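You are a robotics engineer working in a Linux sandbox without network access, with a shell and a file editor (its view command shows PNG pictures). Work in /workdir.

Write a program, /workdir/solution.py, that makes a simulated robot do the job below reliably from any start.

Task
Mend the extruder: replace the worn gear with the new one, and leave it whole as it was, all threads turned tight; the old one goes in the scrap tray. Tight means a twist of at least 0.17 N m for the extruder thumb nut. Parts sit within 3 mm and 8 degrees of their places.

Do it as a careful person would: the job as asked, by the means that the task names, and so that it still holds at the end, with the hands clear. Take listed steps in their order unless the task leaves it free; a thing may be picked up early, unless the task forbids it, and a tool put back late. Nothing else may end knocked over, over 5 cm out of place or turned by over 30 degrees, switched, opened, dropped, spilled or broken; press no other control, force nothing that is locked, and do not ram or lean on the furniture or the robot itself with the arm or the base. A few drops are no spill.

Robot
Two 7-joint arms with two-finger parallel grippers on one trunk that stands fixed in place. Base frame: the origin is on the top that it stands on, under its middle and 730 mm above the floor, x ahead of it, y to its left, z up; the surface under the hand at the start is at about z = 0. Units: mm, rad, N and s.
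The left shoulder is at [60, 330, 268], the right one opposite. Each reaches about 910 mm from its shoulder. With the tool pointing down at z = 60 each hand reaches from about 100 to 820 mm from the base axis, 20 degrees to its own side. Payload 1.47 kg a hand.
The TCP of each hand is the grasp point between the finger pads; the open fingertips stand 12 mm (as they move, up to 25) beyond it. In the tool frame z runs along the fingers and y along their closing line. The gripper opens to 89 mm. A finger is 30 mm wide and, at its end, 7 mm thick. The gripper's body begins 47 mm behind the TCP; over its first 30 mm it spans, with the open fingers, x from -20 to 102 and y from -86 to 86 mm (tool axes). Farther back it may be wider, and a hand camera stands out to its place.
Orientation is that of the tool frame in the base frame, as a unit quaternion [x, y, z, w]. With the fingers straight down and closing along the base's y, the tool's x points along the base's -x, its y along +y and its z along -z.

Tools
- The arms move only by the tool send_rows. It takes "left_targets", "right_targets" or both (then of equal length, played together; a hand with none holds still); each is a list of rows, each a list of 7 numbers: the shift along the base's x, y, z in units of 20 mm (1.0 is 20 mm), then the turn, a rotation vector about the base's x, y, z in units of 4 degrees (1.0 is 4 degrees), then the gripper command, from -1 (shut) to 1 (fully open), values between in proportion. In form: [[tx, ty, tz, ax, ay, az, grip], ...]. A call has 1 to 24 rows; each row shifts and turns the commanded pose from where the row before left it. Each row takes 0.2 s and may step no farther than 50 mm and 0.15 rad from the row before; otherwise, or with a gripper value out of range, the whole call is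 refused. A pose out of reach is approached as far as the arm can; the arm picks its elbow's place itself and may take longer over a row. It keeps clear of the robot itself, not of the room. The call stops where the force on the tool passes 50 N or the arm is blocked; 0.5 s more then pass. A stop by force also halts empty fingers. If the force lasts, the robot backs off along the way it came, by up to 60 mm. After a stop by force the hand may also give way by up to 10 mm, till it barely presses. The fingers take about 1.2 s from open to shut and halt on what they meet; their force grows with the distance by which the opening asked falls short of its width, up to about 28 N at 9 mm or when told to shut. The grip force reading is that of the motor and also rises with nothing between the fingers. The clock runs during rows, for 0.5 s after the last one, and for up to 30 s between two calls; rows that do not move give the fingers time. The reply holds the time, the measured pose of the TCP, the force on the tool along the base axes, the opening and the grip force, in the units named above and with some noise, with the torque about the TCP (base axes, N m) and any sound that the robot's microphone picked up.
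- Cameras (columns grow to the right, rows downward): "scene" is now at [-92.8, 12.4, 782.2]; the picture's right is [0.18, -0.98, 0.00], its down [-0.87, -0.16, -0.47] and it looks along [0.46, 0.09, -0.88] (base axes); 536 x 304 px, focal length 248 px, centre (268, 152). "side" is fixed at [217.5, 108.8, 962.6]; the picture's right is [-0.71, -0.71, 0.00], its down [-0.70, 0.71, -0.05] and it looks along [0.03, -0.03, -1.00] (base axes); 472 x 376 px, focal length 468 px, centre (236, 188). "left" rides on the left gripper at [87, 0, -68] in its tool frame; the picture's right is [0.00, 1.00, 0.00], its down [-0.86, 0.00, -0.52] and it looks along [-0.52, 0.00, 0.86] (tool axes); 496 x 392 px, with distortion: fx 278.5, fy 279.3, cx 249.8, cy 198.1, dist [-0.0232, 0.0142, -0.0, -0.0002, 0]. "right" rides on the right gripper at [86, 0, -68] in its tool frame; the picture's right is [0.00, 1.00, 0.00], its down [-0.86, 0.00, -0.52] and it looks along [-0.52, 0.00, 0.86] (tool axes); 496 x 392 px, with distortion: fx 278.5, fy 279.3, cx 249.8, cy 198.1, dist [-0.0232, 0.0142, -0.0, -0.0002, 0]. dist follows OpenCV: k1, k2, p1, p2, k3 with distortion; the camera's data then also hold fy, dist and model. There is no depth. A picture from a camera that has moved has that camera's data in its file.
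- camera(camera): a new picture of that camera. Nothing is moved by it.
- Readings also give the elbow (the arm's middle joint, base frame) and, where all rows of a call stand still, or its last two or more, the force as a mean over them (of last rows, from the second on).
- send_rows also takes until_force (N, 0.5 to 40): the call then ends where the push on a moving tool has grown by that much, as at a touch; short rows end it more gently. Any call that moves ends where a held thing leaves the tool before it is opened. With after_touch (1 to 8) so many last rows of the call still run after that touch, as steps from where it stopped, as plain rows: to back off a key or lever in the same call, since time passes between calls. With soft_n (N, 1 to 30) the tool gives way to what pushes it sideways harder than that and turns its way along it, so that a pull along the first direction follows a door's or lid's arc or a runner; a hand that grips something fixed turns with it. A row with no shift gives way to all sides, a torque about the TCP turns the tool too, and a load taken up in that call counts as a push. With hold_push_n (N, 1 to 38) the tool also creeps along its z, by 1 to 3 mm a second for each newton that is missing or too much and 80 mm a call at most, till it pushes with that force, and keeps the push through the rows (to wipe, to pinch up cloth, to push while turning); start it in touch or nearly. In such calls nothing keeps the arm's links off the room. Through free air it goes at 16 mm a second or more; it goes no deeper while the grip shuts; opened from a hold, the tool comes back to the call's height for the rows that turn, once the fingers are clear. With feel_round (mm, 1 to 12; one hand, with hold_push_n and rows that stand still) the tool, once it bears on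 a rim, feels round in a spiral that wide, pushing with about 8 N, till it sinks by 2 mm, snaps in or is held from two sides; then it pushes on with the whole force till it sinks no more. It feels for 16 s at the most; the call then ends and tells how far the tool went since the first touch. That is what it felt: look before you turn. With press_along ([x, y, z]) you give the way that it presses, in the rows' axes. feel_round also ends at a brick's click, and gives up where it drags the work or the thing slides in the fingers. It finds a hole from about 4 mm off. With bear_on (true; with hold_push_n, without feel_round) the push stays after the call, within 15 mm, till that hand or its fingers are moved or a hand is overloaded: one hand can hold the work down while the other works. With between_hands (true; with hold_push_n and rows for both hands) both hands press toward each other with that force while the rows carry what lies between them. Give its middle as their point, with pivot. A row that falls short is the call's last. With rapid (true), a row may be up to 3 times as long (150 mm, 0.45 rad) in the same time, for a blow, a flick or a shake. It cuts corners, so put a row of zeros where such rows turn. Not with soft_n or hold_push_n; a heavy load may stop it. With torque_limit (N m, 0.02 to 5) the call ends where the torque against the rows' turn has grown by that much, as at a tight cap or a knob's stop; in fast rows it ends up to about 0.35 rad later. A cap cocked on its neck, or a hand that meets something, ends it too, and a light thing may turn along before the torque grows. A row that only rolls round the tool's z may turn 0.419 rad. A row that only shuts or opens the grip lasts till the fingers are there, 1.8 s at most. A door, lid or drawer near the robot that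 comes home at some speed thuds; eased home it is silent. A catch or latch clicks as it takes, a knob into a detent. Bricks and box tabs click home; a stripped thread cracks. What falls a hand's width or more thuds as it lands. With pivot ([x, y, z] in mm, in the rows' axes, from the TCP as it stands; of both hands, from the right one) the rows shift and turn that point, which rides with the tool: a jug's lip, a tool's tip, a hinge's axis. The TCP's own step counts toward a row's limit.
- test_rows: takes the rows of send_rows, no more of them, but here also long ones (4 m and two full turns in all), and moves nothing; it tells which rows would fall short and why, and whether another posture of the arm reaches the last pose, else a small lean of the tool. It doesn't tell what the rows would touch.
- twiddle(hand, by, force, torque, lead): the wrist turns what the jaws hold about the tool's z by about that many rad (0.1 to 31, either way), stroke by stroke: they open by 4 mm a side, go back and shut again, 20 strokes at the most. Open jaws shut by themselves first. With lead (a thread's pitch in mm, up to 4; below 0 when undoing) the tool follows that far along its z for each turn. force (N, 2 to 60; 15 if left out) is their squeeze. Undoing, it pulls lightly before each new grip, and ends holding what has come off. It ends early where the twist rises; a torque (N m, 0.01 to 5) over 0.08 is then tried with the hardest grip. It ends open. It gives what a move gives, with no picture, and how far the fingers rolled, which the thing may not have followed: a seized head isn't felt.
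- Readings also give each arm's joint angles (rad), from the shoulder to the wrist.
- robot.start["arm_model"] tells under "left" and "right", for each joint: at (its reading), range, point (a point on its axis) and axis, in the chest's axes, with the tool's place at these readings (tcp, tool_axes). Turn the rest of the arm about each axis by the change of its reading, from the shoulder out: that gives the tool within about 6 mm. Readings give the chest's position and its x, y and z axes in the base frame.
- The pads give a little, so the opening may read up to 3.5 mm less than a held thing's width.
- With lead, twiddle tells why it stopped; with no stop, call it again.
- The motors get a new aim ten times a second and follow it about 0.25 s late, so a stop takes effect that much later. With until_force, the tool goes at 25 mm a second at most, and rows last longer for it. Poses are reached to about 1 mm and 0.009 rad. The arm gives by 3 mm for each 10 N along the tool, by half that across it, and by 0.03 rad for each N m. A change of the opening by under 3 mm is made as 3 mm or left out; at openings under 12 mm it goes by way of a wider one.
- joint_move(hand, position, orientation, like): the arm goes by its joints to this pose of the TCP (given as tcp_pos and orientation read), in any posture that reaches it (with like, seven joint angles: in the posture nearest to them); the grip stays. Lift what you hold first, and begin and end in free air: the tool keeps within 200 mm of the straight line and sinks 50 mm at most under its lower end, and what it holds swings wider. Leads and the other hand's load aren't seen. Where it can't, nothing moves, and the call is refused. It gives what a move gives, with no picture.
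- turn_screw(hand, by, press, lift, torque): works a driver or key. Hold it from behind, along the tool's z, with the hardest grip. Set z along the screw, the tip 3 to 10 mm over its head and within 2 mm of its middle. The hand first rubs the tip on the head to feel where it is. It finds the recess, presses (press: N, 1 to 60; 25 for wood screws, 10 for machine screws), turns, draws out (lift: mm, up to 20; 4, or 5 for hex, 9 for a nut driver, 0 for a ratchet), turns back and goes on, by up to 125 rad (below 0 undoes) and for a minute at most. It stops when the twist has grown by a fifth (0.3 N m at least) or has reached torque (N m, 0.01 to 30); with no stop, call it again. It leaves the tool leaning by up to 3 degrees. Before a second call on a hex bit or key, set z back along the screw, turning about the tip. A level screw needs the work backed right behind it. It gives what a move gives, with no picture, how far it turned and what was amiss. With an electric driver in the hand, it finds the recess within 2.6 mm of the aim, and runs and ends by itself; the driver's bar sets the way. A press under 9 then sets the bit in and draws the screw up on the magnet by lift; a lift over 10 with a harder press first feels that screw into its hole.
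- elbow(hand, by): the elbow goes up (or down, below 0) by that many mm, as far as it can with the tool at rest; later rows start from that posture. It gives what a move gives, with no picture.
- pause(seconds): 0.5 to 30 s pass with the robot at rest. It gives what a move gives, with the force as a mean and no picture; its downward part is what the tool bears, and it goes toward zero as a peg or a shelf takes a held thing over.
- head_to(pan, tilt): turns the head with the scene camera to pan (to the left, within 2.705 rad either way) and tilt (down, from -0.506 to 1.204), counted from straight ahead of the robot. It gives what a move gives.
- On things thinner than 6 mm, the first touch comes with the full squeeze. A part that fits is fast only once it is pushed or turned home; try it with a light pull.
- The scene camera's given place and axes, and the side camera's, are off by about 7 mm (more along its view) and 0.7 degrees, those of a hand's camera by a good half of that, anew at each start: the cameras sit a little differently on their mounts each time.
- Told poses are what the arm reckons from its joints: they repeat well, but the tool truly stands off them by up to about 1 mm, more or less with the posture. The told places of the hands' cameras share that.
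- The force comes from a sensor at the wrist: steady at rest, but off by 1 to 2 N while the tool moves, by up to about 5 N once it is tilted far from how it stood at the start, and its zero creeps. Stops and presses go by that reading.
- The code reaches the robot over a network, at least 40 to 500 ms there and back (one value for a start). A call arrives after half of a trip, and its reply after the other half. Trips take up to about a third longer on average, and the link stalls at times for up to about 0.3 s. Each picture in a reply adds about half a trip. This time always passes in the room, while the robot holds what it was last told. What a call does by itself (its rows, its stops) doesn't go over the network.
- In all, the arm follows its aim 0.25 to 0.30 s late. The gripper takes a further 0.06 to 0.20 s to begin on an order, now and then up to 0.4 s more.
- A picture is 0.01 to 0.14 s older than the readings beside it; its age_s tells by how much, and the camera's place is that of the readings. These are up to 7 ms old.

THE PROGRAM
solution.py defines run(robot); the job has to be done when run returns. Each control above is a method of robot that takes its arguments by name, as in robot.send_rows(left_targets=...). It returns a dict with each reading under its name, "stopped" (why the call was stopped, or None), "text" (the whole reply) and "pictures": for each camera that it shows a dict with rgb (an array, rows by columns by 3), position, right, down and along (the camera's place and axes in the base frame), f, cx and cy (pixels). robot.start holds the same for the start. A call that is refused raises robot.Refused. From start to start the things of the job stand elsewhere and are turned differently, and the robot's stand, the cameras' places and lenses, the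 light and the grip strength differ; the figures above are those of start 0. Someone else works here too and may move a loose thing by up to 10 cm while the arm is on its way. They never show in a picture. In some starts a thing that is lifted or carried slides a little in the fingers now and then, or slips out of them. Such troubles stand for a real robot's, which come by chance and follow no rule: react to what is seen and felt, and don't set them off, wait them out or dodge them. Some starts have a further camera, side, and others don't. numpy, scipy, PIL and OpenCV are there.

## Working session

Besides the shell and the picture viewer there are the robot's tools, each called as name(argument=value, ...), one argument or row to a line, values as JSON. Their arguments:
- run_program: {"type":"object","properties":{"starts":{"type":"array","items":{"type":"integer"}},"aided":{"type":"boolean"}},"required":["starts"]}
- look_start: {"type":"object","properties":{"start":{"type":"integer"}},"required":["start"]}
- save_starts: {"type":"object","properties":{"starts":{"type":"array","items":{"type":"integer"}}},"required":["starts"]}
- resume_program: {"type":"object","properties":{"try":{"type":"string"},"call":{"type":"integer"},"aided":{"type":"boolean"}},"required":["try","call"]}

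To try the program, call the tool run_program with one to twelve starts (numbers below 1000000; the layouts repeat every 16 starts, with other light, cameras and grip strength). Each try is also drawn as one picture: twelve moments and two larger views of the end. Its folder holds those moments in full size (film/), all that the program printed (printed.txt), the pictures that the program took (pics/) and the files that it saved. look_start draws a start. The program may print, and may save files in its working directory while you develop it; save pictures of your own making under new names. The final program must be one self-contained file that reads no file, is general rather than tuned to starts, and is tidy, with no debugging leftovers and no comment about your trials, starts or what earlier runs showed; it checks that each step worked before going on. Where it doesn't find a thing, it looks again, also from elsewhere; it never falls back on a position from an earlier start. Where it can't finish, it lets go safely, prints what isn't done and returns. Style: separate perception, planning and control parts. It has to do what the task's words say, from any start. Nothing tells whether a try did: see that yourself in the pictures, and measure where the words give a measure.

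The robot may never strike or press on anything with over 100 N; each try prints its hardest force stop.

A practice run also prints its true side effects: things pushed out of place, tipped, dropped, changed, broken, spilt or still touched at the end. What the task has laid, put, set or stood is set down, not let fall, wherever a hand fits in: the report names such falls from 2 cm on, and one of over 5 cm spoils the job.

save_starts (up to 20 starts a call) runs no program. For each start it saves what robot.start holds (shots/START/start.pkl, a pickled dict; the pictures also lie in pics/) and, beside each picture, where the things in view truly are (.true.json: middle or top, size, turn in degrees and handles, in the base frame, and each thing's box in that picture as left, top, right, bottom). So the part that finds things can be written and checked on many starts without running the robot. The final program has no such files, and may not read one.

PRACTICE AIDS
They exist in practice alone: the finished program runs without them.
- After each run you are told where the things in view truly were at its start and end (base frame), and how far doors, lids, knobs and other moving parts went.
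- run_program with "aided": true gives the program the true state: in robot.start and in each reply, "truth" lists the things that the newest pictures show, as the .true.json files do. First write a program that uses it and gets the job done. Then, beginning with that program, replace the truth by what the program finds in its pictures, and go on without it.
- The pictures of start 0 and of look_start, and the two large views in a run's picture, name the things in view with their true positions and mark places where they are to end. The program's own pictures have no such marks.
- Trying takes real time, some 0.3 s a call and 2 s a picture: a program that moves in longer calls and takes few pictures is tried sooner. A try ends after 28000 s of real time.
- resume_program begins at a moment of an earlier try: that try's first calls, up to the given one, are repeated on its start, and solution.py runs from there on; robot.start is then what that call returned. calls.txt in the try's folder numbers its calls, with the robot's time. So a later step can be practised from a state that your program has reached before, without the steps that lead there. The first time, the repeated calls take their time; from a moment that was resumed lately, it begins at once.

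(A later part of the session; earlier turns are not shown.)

View /workdir/m0.png

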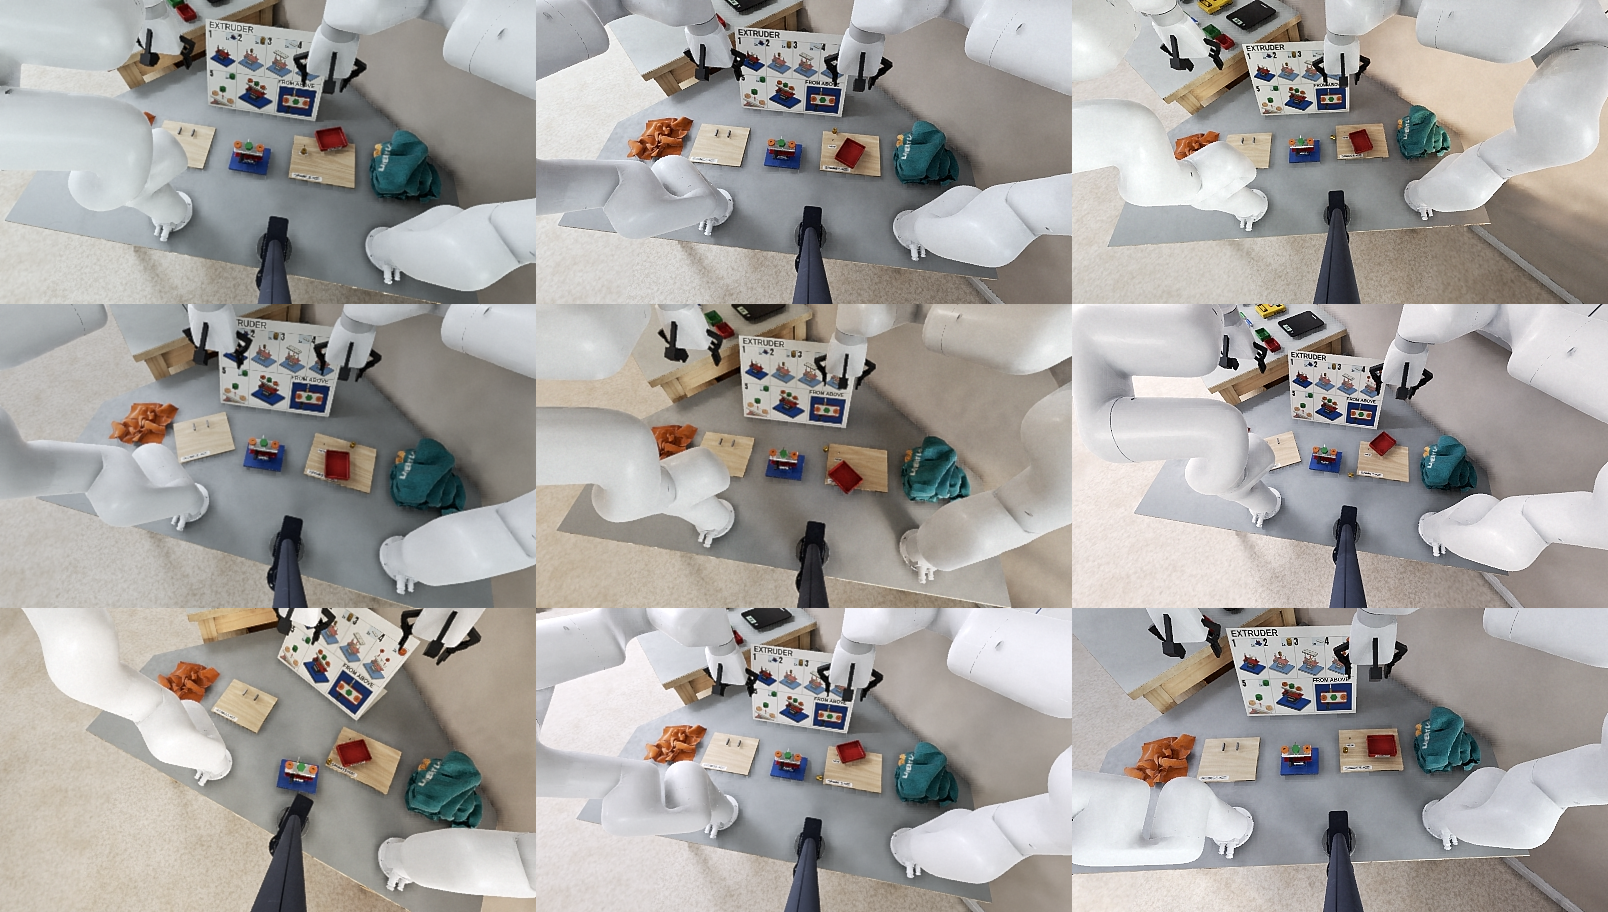

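View /workdir/m1.png

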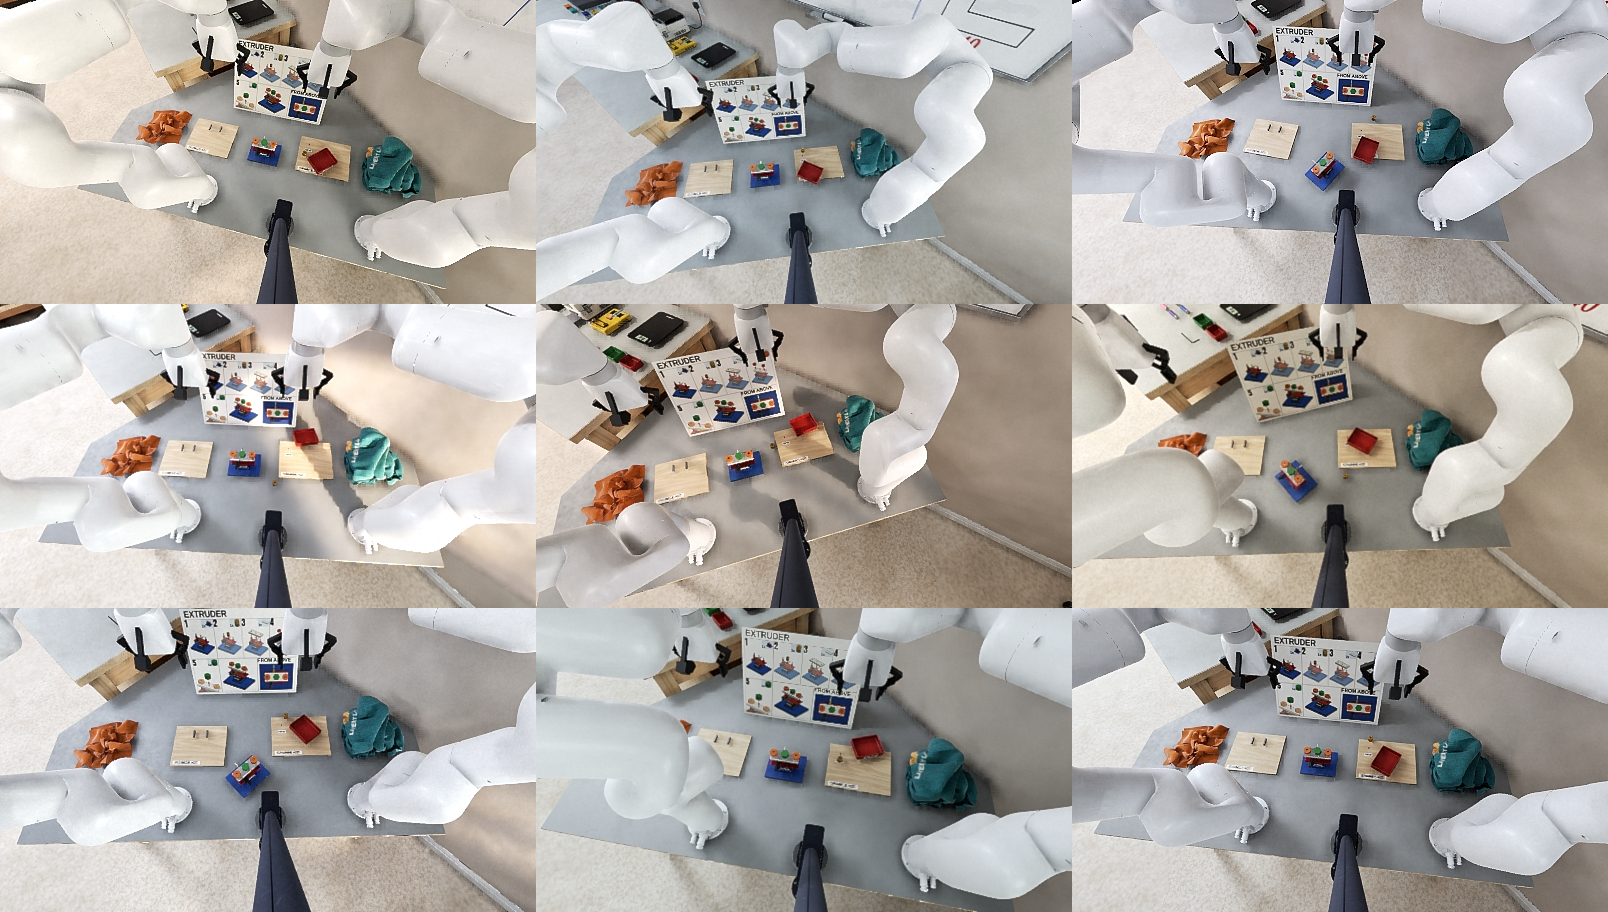

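```bash
mkdir -p /workdir/dev; cd /workdir; cat > dev/lib.py <<'EOF'
import numpy as np, cv2, pickle
from scipy.spatial.transform import Rotation as Rot

DOWN = Rot.from_quat([0, 1, 0, 0])
def down(yaw=0.0, pitch=0.0):
    """tool pointing down, yaw deg about base z; pitch>0 leans the fingers toward the tool's -x (forward)"""
    return Rot.from_euler('z', yaw, degrees=True) * Rot.from_euler('y', -pitch, degrees=True) * DOWN

class Arm:
    def __init__(s, robot, hand):
        s.r, s.h = robot, hand
        s.take(robot.start); s.sync()
        s.grip = 1.0 if s.width > 85 else s.width/89*2-1
    def take(s, o):
        s.o = o
        s.pos = np.array(o[s.h+'_tcp_pos'], float); s.rot = Rot.from_quat(o[s.h+'_orientation'])
        s.width = o[s.h+'_width']; s.force = np.array(o[s.h+'_wrist_force']); s.torque=np.array(o[s.h+'_ft_torque'])
        s.joints = o[s.h+'_joint angles']
        return o
    def sync(s):
        s.cp, s.cr = s.pos.copy(), s.rot
    def rows(s, rows, **kw):
        o = s.r.send_rows(**{s.h+'_targets': [list(map(float, r)) for r in rows]}, **kw)
        return s.take(o)
    def move(s, pos=None, rot=None, step=35., astep=0.12, width=None, hold=0, **kw):
        if width is not None: s.grip = float(np.clip(width/89*2-1, -1, 1))
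        pos = s.cp if pos is None else np.array(pos, float)
        rot = s.cr if rot is None else rot
        d = pos - s.cp; rv = (rot * s.cr.inv()).as_rotvec()
        n = int(max(1, np.ceil(np.linalg.norm(d)/step), np.ceil(np.linalg.norm(rv)/astep)))
        rows = [list(d/n/20) + list(np.degrees(rv)/n/4) + [s.grip]]*n + [[0]*6+[s.grip]]*hold
        while rows:
            o = s.rows(rows[:24], **kw); rows = rows[24:]
            if o['stopped']:
                print('stopped:', o['stopped']); s.sync(); return o
        s.cp, s.cr = pos, rot
        return o
    def look(s):
        return s.r.camera(camera=s.h)['pictures'][s.h]
    def show(s, tag=''):
        print(tag, s.h, 't', s.o['time'], 'pos', s.pos, 'cmd', s.cp.round(1), 'F', s.force, 'T', s.torque, 'w', s.width, 'gf', s.o[s.h+'_grip_force'], 'q', s.joints)
def cam_pose(target, dist, rot):
    """TCP position so that the hand camera looks at target from dist"""
    along = rot.apply([-0.515, 0, 0.857])
    return np.array(target) - along*dist - rot.apply([86.5, 0, -68])
def things(o):
    return o.get('truth')
EOF
cat > dev/e1.py <<'EOF'
def run(robot):
    print(robot.start.keys())
    print(robot.start.get('truth'))
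    L, R = Arm(robot, 'left'), Arm(robot, 'right')
    o = L.move([380, 450, 330]); print(o['text']); print(o.keys(), o['pictures'].keys())
    # leaflet
    r = down(0, 22)
    for y,x,z in ((127,579,133),(20,540,75),(230,540,75),(127,540,75),(0,615,185),(127,615,185),(250,615,185)):
        R.move(cam_pose([x, y, z], 290 if (y,x)==(127,579) else 190, r), r); R.show(); R.look()
    R.move([300,0,330], down(0))
    for yaw,pitch,d in ((0,-31,170),(0,0,170),(0,30,170),(60,0,170),(90,10,170),(90,35,170)):
        r = down(yaw, pitch)
        p=cam_pose([279,127,90], d, r)
        p[2]=max(p[2],135)
        R.move([R.cp[0],R.cp[1],220]); R.move([p[0],p[1],220], r); R.move(p); R.show(); R.look()
EOF
cat dev/lib.py dev/e1.py > solution.py
```

```text
(no output)
```

run_program(
  starts=[0],
  aided=true,
)

```text
start 0: the program ran to its end; ended at 41 s after 40 calls; force stops 0; side effects: none; picture: runs/002_start0/film.png
truly, at the start (base frame, mm): extruder motor middle [279.0, 127.0, 50.0], turned -90.0 degrees; new gear middle [335.0, -52.0, 19.0], turned 71.0 degrees; extruder cover middle [279.0, 127.0, 84.0], turned -90.0 degrees; extruder thumb nut middle [279.0, 163.0, 94.0], turned -90.0 degrees; extruder thumb nut middle [279.0, 91.0, 94.0], turned -90.0 degrees; shaft spinner middle [279.0, 127.0, 98.0], turned -90.0 degrees; scrap top [402.0, -144.0, 13.0], turned -68.0 degrees; fixings kit board middle [298.0, 378.0, 10.0], turned -90.0 degrees; scrap tray middle [402.0, -144.0, 20.0], turned -68.0 degrees; spares kit board middle [318.0, -123.0, 9.0], turned -90.0 degrees; extruder leaflet middle [579.0, 127.0, 133.0], turned -90.0 degrees; orange cloth middle [299.0, 609.0, 13.0], its own corners [[205.0, 715.0, 1.0], [213.0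, 515.0, 1.0], [399.0, 520.0, 1.0], [372.0, 700.0, 8.0]], 40% lying open; teal t-shirt middle [317.0, -378.0, 42.0], its own corners (two of the hem, then the upper outer ends) [[222.0, -388.0, 2.0], [338.0, -365.0, 1.0], [222.0, -452.0, 10.0], [240.0, -314.0, 3.0]], the middle of its top edge [401.0, -430.0, 10.0], 11% lying open; red parts tray middle [827.0, 502.0, 143.0], turned -135.0 degrees
truly, at the end (base frame, mm): extruder motor middle [279.0, 127.0, 50.0], turned -90.0 degrees; new gear middle [335.0, -52.0, 19.0], turned 71.0 degrees; extruder cover middle [279.0, 127.0, 84.0], turned -90.0 degrees; extruder thumb nut middle [279.0, 163.0, 94.0], turned -90.0 degrees; extruder thumb nut middle [279.0, 91.0, 94.0], turned -90.0 degrees; shaft spinner middle [279.0, 127.0, 98.0], turned -90.0 degrees; scrap top [402.0, -144.0, 13.0], turned -68.0 degrees; spares kit board middle [318.0, -123.0, 9.0], turned -90.0 degrees; scrap tray middle [402.0, -144.0, 20.0], turned -68.0 degrees; extruder leaflet middle [579.0, 127.0, 133.0], turned -90.0 degrees; fixings kit board middle [298.0, 378.0, 10.0], turned -90.0 degrees; orange cloth middle [299.0, 609.0, 13.0], its own corners [[205.0, 715.0, 1.0], [213.0, 515.0, 1.0], [399.0, 520.0, 1.0], [372.0, 700.0, 8.0]], 40% lying open; teal t-shirt middle [317.0, -378.0, 42.0], its own corners (two of the hem, then the upper outer ends) [[222.0, -388.0, 2.0], [338.0, -365.0, 1.0], [222.0, -452.0, 10.0], [240.0, -314.0, 3.0]], the middle of its top edge [401.0, -430.0, 10.0], 11% lying open
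ght_tcp_pos', 'right_orientation', 'right_wrist_force', 'right_ft_torque', 'right_width', 'right_grip_force', 'right_joint angles', 'right_elbow', "left joints allow a turn about the tool's z of", 'chest position', 'chest axes', 'head pan, tilt', 'truth', 'pictures']) dict_keys([])
 right t 3.2 pos [452.8 127.6 277.7] cmd [453.1 127.  276.8] F [-0.2  0.3 -0.8] T [-0.05 -0.1  -0.02] w 88.8 gf 0.0 q [0.771, 0.264, 0.22, 1.655, -0.433, 1.049, -1.979]
 right t 4.9 pos [493.2  20.3 158.5] cmd [494.   20.  158.7] F [ 0.   0.3 -0.8] T [-0.05 -0.07 -0.01] w 88.8 gf 0.1 q [0.611, 0.208, 0.136, 2.089, -0.501, 0.616, -2.026]
 right t 6.8 pos [493.7 230.3 159. ] cmd [494.  230.  158.7] F [ 0.5  0.7 -0.2] T [-0.1   0.02 -0.04] w 88.8 gf 0.0 q [0.897, 0.759, 0.159, 1.23, -0.513, 1.005, -1.895]
 right t 8.0 pos [493.4 126.4 158.9] cmd [494.  127.  158.7] F [ 0.2  0.5 -1. ] T [-0.08 -0.06 -0.02] w 88.8 gf 0.0 q [0.745, 0.449, 0.166, 1.735, -0.529, 0.78, -1.911]
 right t 9.9 pos [ 5.689e+02 -5.000e-01  2.684e+02] cmd [569.    0.  268.7] F [ 0.   0.7 -0.8] T [-0.11 -0.06 -0.05] w 88.8 gf 0.0 q [0.494, 0.22, 0.162, 1.761, -0.339, 0.88, -2.318]
 right t 11.6 pos [568.7 127.5 268. ] cmd [569.  127.  268.7] F [ 0.5  0.4 -0.5] T [-0.06  0.01 -0.02] w 88.8 gf 0.1 q [0.705, 0.541, 0.155, 1.29, -0.408, 1.084, -2.162]
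 right t 13.3 pos [567.8 218.7 268.8] cmd [569.  250.  268.7] F [ 0.1  0.3 -0.9] T [-0.05 -0.07 -0.02] w 88.8 gf 0.0 q [0.908, 1.056, 0.054, 0.41, -0.356, 1.442, -2.206]
 right t 20.5 pos [316.7  95.7 157.4] cmd [318.1 127.  157.1] F [-0.3 -0.3  0.6] T [ 0.03 -0.05 -0.04] w 88.8 gf 0.1 q [0.737, 0.435, 0.131, 1.693, 0.353, 1.395, -2.407]
 right t 24.1 pos [276.5  95.5 167. ] cmd [278.  127.  167.7] F [ 0.1 -0.8 -0.1] T [0.11 0.02 0.01] w 88.8 gf 0.0 q [0.888, 0.096, 0.216, 2.114, -0.026, 0.934, -2.023]
 right t 27.8 pos [237.8  95.8 156.7] cmd [239.2 127.  156.8] F [ 0.1  0.5 -0.7] T [-0.06 -0.08 -0.03] w 88.8 gf 0.0 q [0.965, 0.023, 0.405, 2.306, -0.733, 0.846, -1.262]
 right t 33.8 pos [277.1  94.5 167.4] cmd [278.5 126.1 167.7] F [ 0.2 -0.4  0.1] T [0.05 0.03 0.01] w 88.8 gf 0.0 q [2.915, -0.564, -1.66, 2.077, -0.634, 1.101, -2.628]
 right t 37.4 pos [277.7  80.6 166.1] cmd [279.  112.5 166.3] F [ 0.2 -0.2 -0.3] T [0.02 0.03 0.01] w 88.8 gf 0.0 q [2.662, -0.777, -1.454, 2.253, -0.873, 1.0, -3.03]
 right t 40.9 pos [278.   49.8 152.7] cmd [279.   81.6 153. ] F [-0.1 -0.1 -0.3] T [-0.04 -0.03  0.01] w 88.8 gf 0.1 q [2.274, -0.993, -1.478, 2.608, -1.295, 0.515, -2.95]
```

```bash
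cd /workdir/runs/002_start0; ls . pics; head -c 5000 printed.txt | cut -c1-400; cat calls.txt | head -50
```

```text
.:
calls.txt
film
film.png
pics
printed.txt
solution.py

pics:
000_left.json
000_left.png
000_right.json
000_right.png
000_scene.json
000_scene.png
000_side.json
000_side.png
003_right.json
003_right.png
005_right.json
005_right.png
008_right.json
008_right.png
010_right.json
010_right.png
012_right.json
012_right.png
014_right.json
014_right.png
017_right.json
017_right.png
023_right.json
023_right.png
027_right.json
027_right.png
032_right.json
032_right.png
037_right.json
037_right.png
041_right.json
041_right.png
046_right.json
046_right.png
dict_keys(['stopped', 'text', 'time', 'left_tcp_pos', 'left_orientation', 'left_wrist_force', 'left_ft_torque', 'left_width', 'left_grip_force', 'left_joint angles', 'left_elbow', 'right_tcp_pos', 'right_orientation', 'right_wrist_force', 'right_ft_torque', 'right_width', 'right_grip_force', 'right_joint angles', 'right_elbow', 'chest position', 'chest axes', 'head pan, tilt', 'truth', 'pictures',
[{'name': 'extruder motor', 'centre': [279.0, 127.0, 50.0], 'size': [130.0, 100.0, 99.0], 'yaw': -90.0, 'tilt': 0, 'foot_top_z': [0.0, 99.0]}, {'name': 'new gear', 'centre': [335.0, -52.0, 19.0], 'size': [18.0, 18.0, 20.0], 'yaw': 71.0, 'tilt': 0, 'foot_top_z': [9.0, 29.0]}, {'name': 'extruder cover', 'centre': [279.0, 127.0, 84.0], 'size': [92.0, 34.0, 8.0], 'yaw': -90.0, 'tilt': 0, 'foot_top_z':
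time: 1.4
left_tcp_pos: [380.4, 450.3, 330.1]
left_orientation: [0.001, 1.0, -0.001, 0.001]
left_wrist_force: [0.3, -0.1, 0.1]
left_ft_torque: [0.01, 0.04, -0.01]
left_width: 88.8
left_grip_force: 0.0
left_joint angles: [-0.93, -0.524, 0.433, 2.185, 0.215, 1.443, 2.564]
left_elbow: [14.9, 232.0, 546.0]
right_tcp_pos: [387.4, -57.9, 299.6]
right_orientation: [0.0, 1.0, 0.0, 0.0]
right_wrist_force: [0.0, 0.0, 0.0]
right_ft_torque: [0.0, 0.0, 0.0]
right_width: 88.8
right_grip_force: 0.0
right_joint angles: [0.618, -0.18, 0.068, 2.028, 0.014, 1.293, -2.459]
right_elbow: [57.1, -327.9, 566.0]
left joints allow a turn about the tool's z of: [6.283, -1.571]
chest position: [0.1, -0.0, 267.8]
chest axes: [[1.0, 0.0, 0.0], [0.0, 1.0, 0.0], [0.0, 0.0, 1.0]]
head pan, tilt: [0.183, 1.08]
dict_keys(['stopped', 'text', 'time', 'left_tcp_pos', 'left_orientation', 'left_wrist_force', 'left_ft_torque', 'left_width', 'left_grip_force', 'left_joint angles', 'left_elbow', 'right_tcp_pos', 'right_orientation', 'right_wrist_force', 'right_ft_torque', 'right_width', 'right_grip_force', 'right_joint angles', 'right_elbow', "left joints allow a turn about the tool's z of", 'chest position', 'c
 right t 3.2 pos [452.8 127.6 277.7] cmd [453.1 127.  276.8] F [-0.2  0.3 -0.8] T [-0.05 -0.1  -0.02] w 88.8 gf 0.0 q [0.771, 0.264, 0.22, 1.655, -0.433, 1.049, -1.979]
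 right t 4.9 pos [493.2  20.3 158.5] cmd [494.   20.  158.7] F [ 0.   0.3 -0.8] T [-0.05 -0.07 -0.01] w 88.8 gf 0.1 q [0.611, 0.208, 0.136, 2.089, -0.501, 0.616, -2.026]
 right t 6.8 pos [493.7 230.3 159. ] cmd [494.  230.  158.7] F [ 0.5  0.7 -0.2] T [-0.1   0.02 -0.04] w 88.8 gf 0.0 q [0.897, 0.759, 0.159, 1.23, -0.513, 1.005, -1.895]
 right t 8.0 pos [493.4 126.4 158.9] cmd [494.  127.  158.7] F [ 0.2  0.5 -1. ] T [-0.08 -0.06 -0.02] w 88.8 gf 0.0 q [0.745, 0.449, 0.166, 1.735, -0.529, 0.78, -1.911]
 right t 9.9 pos [ 5.689e+02 -5.000e-01  2.684e+02] cmd [569.    0.  268.7] F [ 0.   0.7 -0.8] T [-0.11 -0.06 -0.05] w 88.8 gf 0.0 q [0.494, 0.22, 0.162, 1.761, -0.339, 0.88, -2.318]
 right t 11.6 pos [568.7 127.5 268. ] cmd [569.  127.  268.7] F [ 0.5  0.4 -0.5] T [-0.06  0.01 -0.02] w 88.8 gf 0.1 q [0.705, 0.541, 0.155, 1.29, -0.408, 1.084, -2.162]
 right t 13.3 pos [567.8 
1 1.4 s send_rows
2 3.2 s send_rows
3 3.2 s camera
4 4.9 s send_rows
5 4.9 s camera
6 6.8 s send_rows
7 6.8 s camera
8 8.0 s send_rows
9 8.1 s camera
10 9.9 s send_rows
11 10.0 s camera
12 11.6 s send_rows
13 11.6 s camera
14 13.3 s send_rows
15 13.4 s camera
16 16.5 s send_rows
17 17.9 s send_rows
18 19.5 s send_rows
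19 20.5 s send_rows
20 20.5 s camera
21 21.6 s send_rows
22 23.1 s send_rows
23 24.1 s send_rows
24 24.2 s camera
25 25.2 s send_rows
26 26.8 s send_rows
27 27.8 s send_rows
28 27.8 s camera
29 28.9 s send_rows
30 32.8 s send_rows
31 33.8 s send_rows
32 33.8 s camera
33 34.8 s send_rows
34 36.4 s send_rows
35 37.4 s send_rows
36 37.5 s camera
37 38.5 s send_rows
38 39.9 s send_rows
39 40.9 s send_rows
40 40.9 s camera
```

```bash
cd /workdir; cat > dev/mont.py <<'EOF'
import sys,cv2,numpy as np
# usage: mont.py out cols scale rot files...
out,cols,sc,rot=sys.argv[1],int(sys.argv[2]),float(sys.argv[3]),int(sys.argv[4])
ims=[]
for f in sys.argv[5:]:
    im=cv2.imread(f)
    if rot: im=cv2.rotate(im,cv2.ROTATE_180)
    im=cv2.resize(im,None,fx=sc,fy=sc,interpolation=cv2.INTER_CUBIC)
    cv2.putText(im,f.split('/')[-1][:-4],(4,16),0,0.5,(0,0,255),1)
    ims.append(im)
h=max(i.shape[0] for i in ims);w=max(i.shape[1] for i in ims)
ims=[cv2.copyMakeBorder(i,0,h-i.shape[0],0,w-i.shape[1],0) for i in ims]
while len(ims)%cols: ims.append(np.zeros_like(ims[0]))
cv2.imwrite(out,np.vstack([np.hstack(ims[i:i+cols]) for i in range(0,len(ims),cols)]))
EOF
P=runs/002_start0/pics; python3 dev/mont.py m0.png 1 2.6 1 $P/003_right.png; python3 dev/mont.py m1.png 2 1.8 1 $P/012_right.png $P/014_right.png $P/005_right.png $P/008_right.png;  python3 dev/mont.py m2.png 3 1.3 1 $P/0{23,27,32,37,41,46}_right.png
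```

```text
(no output)
```

View /workdir/m0.png

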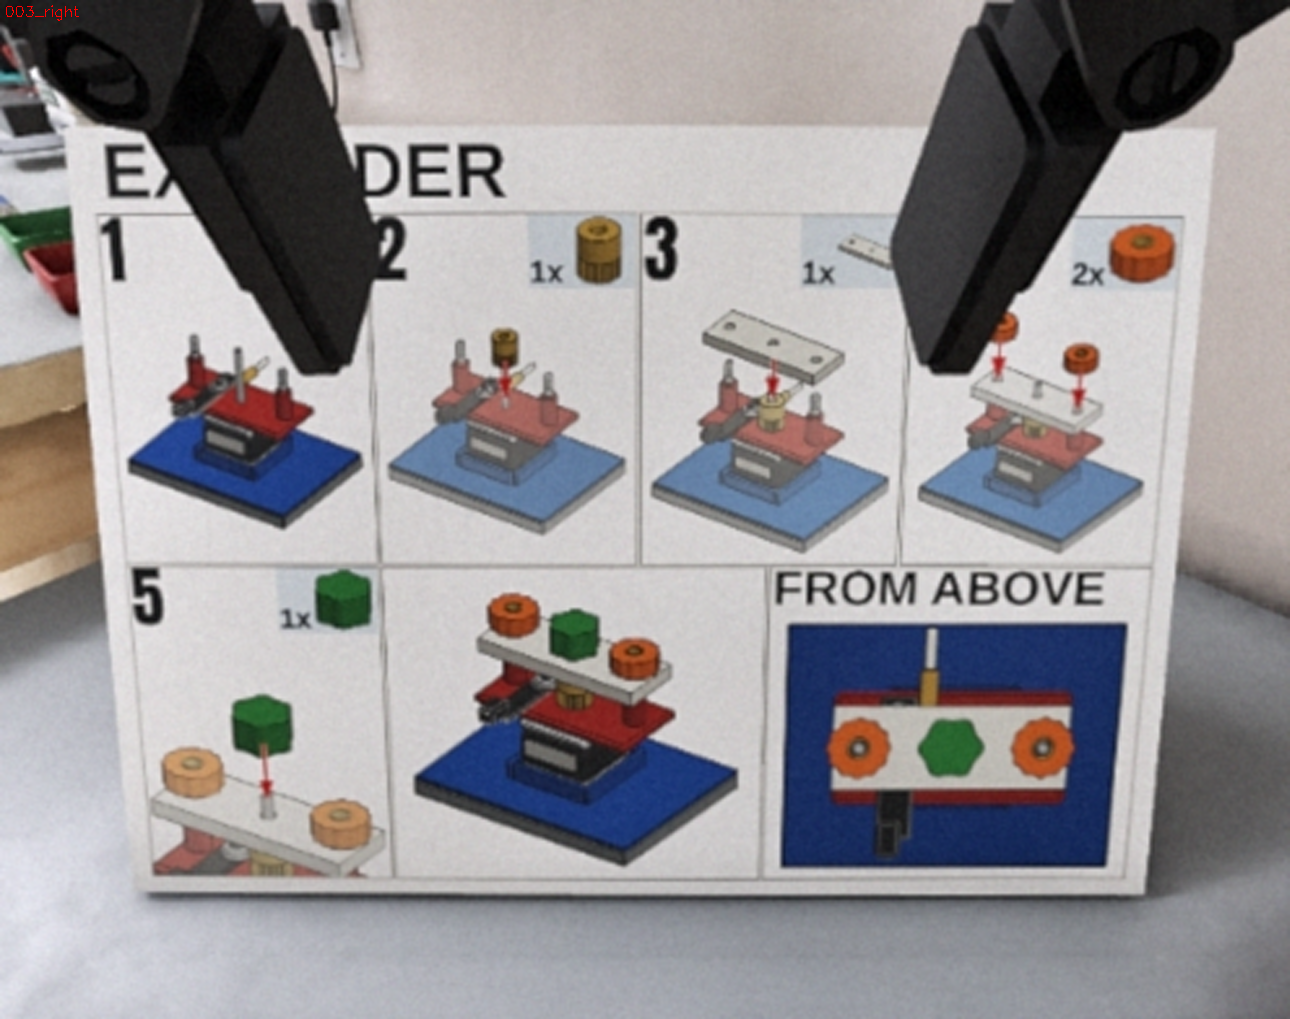

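View /workdir/m1.png

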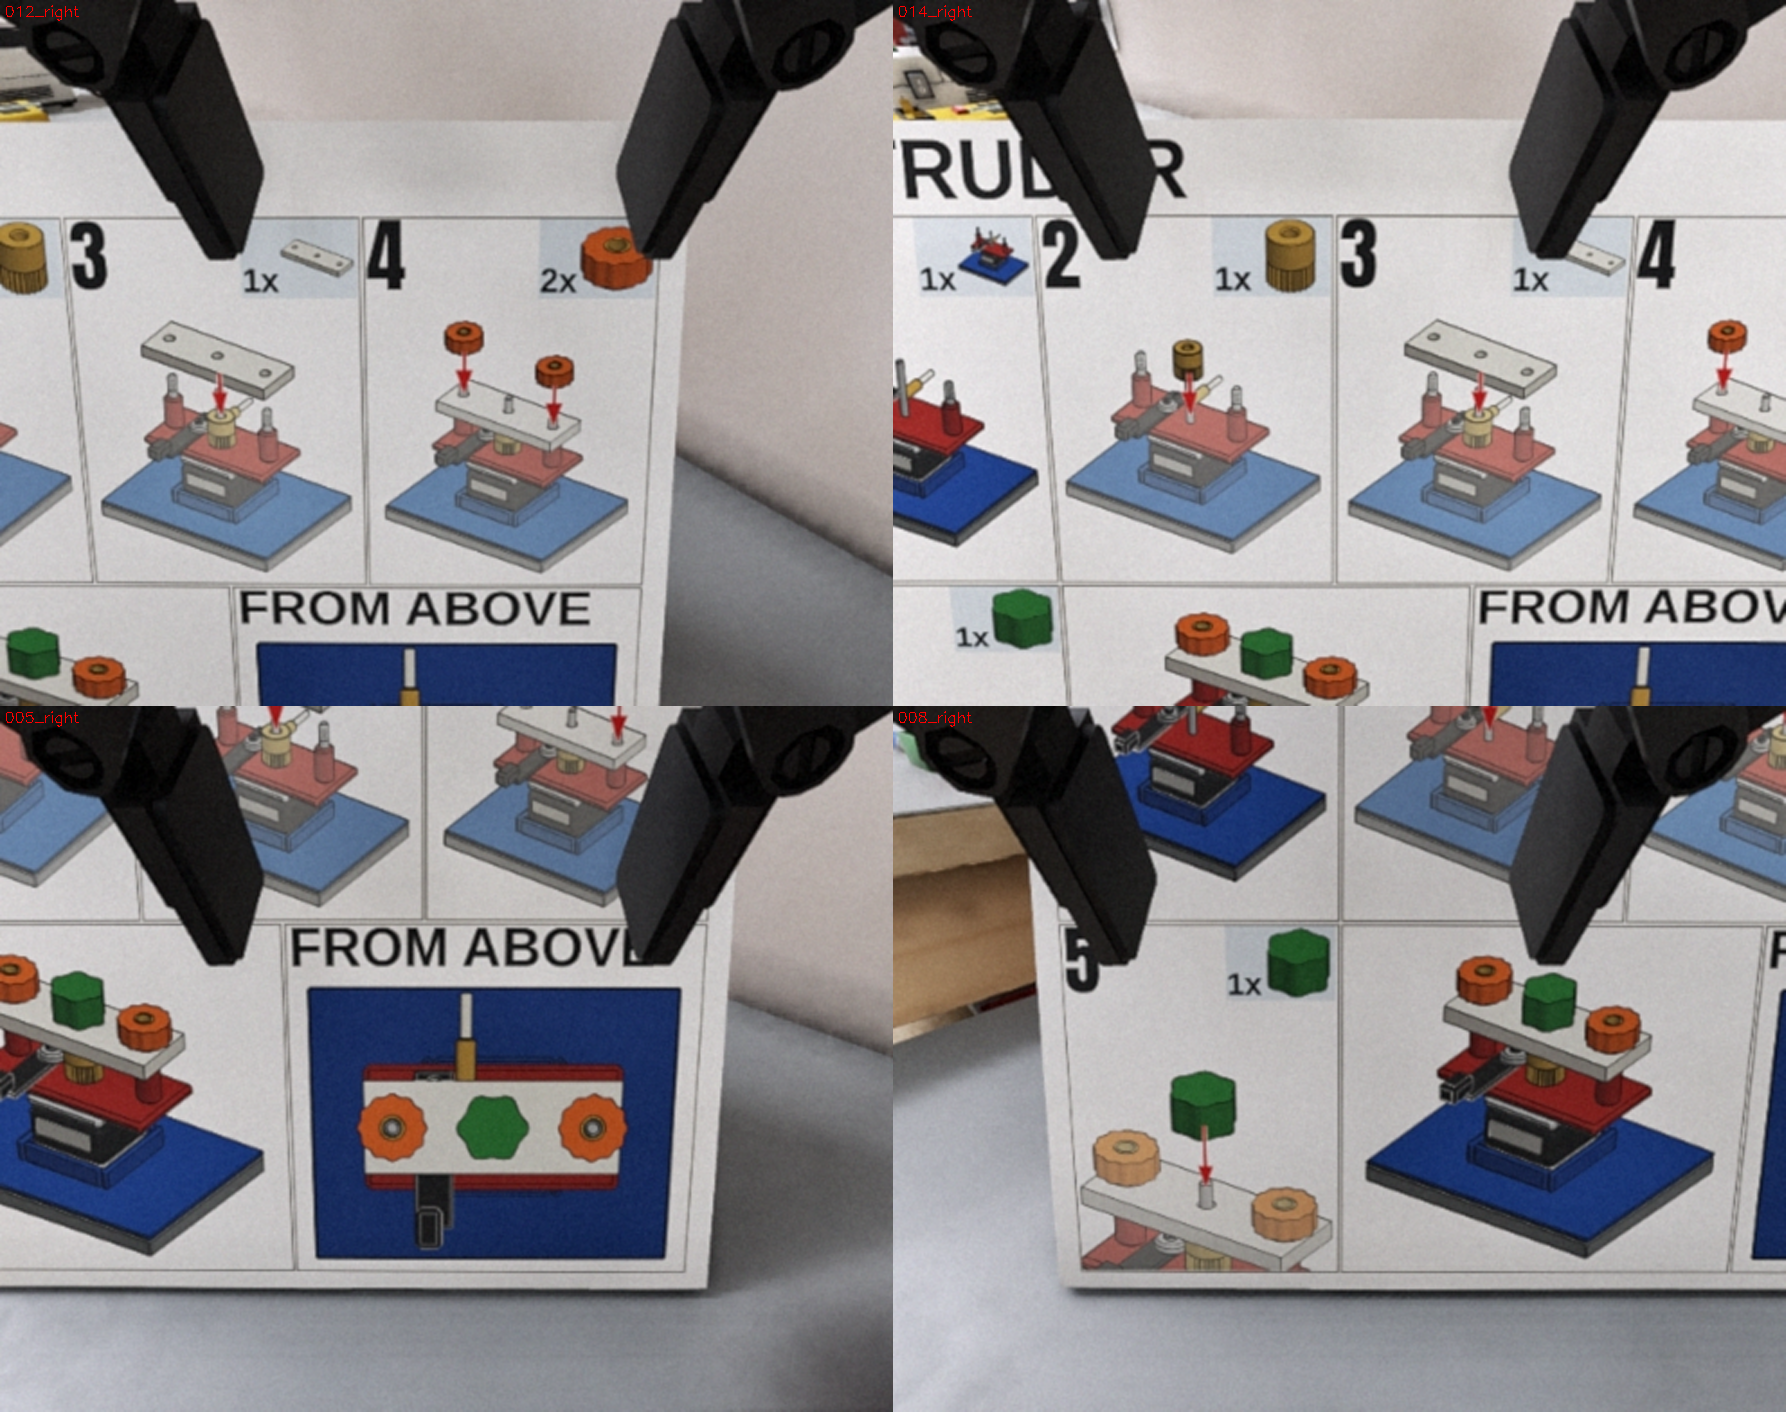

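View /workdir/m2.png

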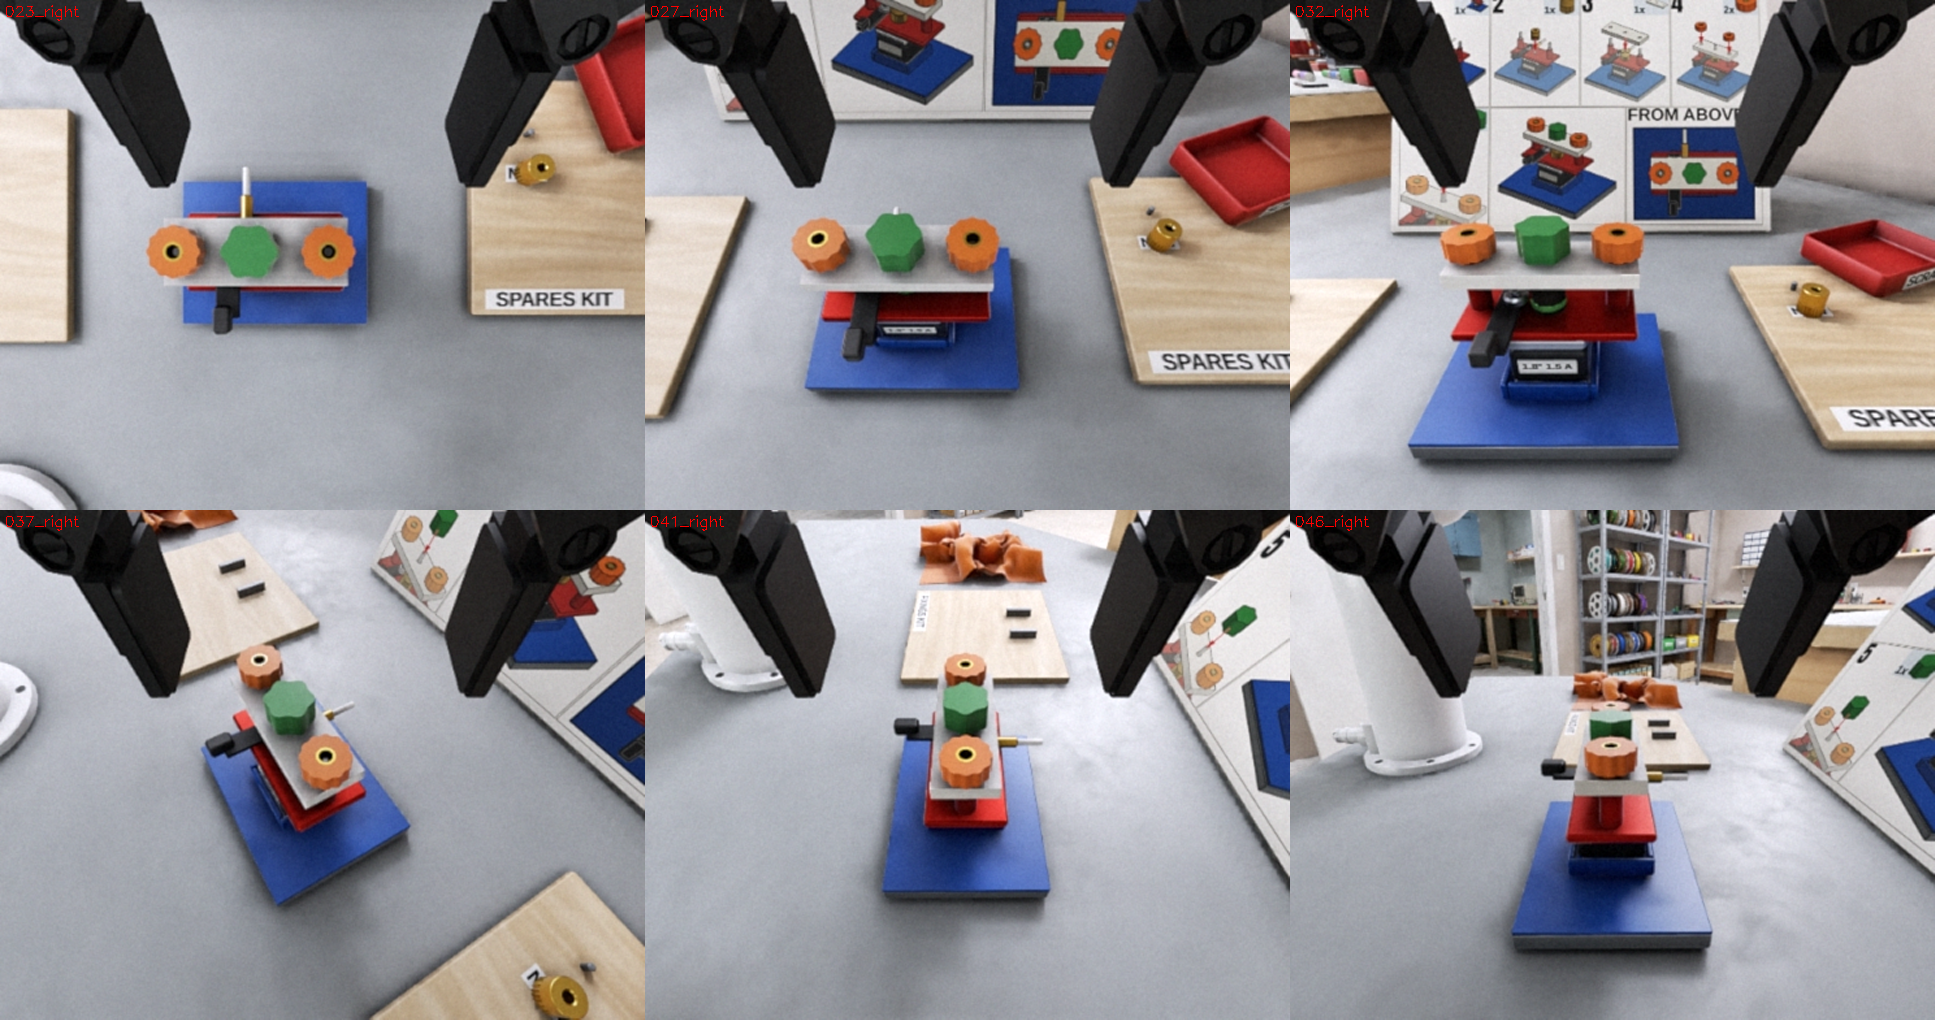

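```bash
cd /workdir; cat > dev/lib.py <<'EOF'
import numpy as np, cv2, pickle
from scipy.spatial.transform import Rotation as Rot
np.set_printoptions(suppress=True, precision=2, linewidth=200)
DOWN = Rot.from_quat([0, 1, 0, 0])
def down(yaw=0.0, pitch=0.0):
    """tool pointing down, yaw deg about base z; pitch>0 leans the fingers toward the tool's -x (forward)"""
    return Rot.from_euler('z', yaw, degrees=True) * Rot.from_euler('y', -pitch, degrees=True) * DOWN

class Arm:
    def __init__(s, robot, hand):
        s.r, s.h = robot, hand
        s.take(robot.start); s.sync()
        s.grip = 1.0 if s.width > 85 else (s.width/89*2-1 if s.o[s.h+'_grip_force']<3 else -1)
    def take(s, o):
        s.o = o
        s.pos = np.array(o[s.h+'_tcp_pos'], float); s.rot = Rot.from_quat(o[s.h+'_orientation'])
        s.width = o[s.h+'_width']; s.force = np.array(o[s.h+'_wrist_force']); s.torque=np.array(o[s.h+'_ft_torque'])
        s.joints = o[s.h+'_joint angles']
        return o
    def sync(s):
        s.cp, s.cr = s.pos.copy(), s.rot
    def rows(s, rows, **kw):
        o = s.r.send_rows(**{s.h+'_targets': [list(map(float, r)) for r in rows]}, **kw)
        return s.take(o)
    def move(s, pos=None, rot=None, step=35., astep=0.12, width=None, hold=0, **kw):
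        if width is not None: s.grip = float(np.clip(width/89*2-1, -1, 1))
        pos = s.cp if pos is None else np.array(pos, float)
        rot = s.cr if rot is None else rot
        d = pos - s.cp; rv = (rot * s.cr.inv()).as_rotvec()
        n = int(max(1, np.ceil(np.linalg.norm(d)/step), np.ceil(np.linalg.norm(rv)/astep)))
        rows = [list(d/n/20) + list(np.degrees(rv)/n/4) + [s.grip]]*n + [[0]*6+[s.grip]]*hold
        while rows:
            o = s.rows(rows[:24], **kw); rows = rows[24:]
            if o['stopped']:
                print('stopped:', o['stopped']); s.sync(); return o
        s.cp, s.cr = pos, rot
        if np.linalg.norm(s.pos-pos)>6: print('SHORT', s.extra()); s.sync()
        return o
    def by(s, d, **kw):
        return s.move(s.cp+np.array(d,float), **kw)
    def look(s):
        return s.r.camera(camera=s.h)['pictures'][s.h]
    def extra(s):
        skip=('time','left_','right_','chest','head pan')
        return ' | '.join(l for l in s.o['text'].split('\n') if not l.startswith(skip))
    def show(s, tag=''):
        e=np.degrees((s.rot*s.cr.inv()).as_rotvec())
        print(tag, s.h[0], 't', s.o['time'], 'pos', s.pos, 'err', (s.pos-s.cp).round(1), e.round(1), 'F', s.force, 'T', s.torque, 'w', s.width, 'gf', s.o[s.h+'_grip_force'], 'q', np.round(s.joints,2), s.extra())
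    def truth(s, *names):
        for t in s.o.get('truth') or []:
            if any(n in t['name'] for n in names): print('   T', t['name'], t.get('centre'), t.get('yaw'), t.get('tilt'), t.get('foot_top_z'))
def cam_pose(target, dist, rot):
    """TCP position so that the hand camera looks at target from dist"""
    along = rot.apply([-0.515, 0, 0.857])
    return np.array(target) - along*dist - rot.apply([86.5, 0, -68])
EOF
cat > dev/e1.py <<'EOF'
def run(robot):
    L, R = Arm(robot, 'left'), Arm(robot, 'right')
    L.move([380, 400, 250])
    r=down(0,0); L.move(cam_pose([340,378,10],130,r),r); L.show(); L.look()
    r=down(60,20); L.move(cam_pose([340,378,10],130,r),r); L.show(); L.look()
    L.move([380, 450, 330], down(30))
    r=down(0,0); R.move([335,-52,200],r); R.move([335,-52,50],r); R.show(); R.look()
    r=down(0,30); R.move([320,-52,50],r); R.show(); R.look()
    R.move([300,-52,200],down(0))
    r=down(0,0); R.move([400,-144,100],r); R.show(); R.look()
    R.move([300,-52,200],down(0))
    r=down(0,50); R.move([260,127,200],r); R.move([245,127,130],r); R.show(); R.look()
    R.move([235,127,120],down(0,55)); R.show(); R.look()
    R.move([279,127,200],down(-90)); R.show(); R.look()
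    R.move([279,127,130]); R.show()
    for i in range(4):
        R.move(); R.show('still')
    for d in (0.3,0.3,0.3,0.3,-0.3,-0.3,-0.3,-0.3):
        R.by([d,0,0]); R.show('x')
    for d in (0.5,0.5,-0.5,-0.5):
        R.by([0,d,d]); R.show('yz')
    for w in (60,40,30,20,10,0):
        R.move(width=w); R.show('w'); R.look()
    R.move(width=89)
    R.move([279,127,200],down(-180)); R.show()
    R.move([310,127,140],down(-180,45)); R.show(); R.look()
EOF
cat dev/lib.py dev/e1.py > solution.py
```

```text
(no output)
```

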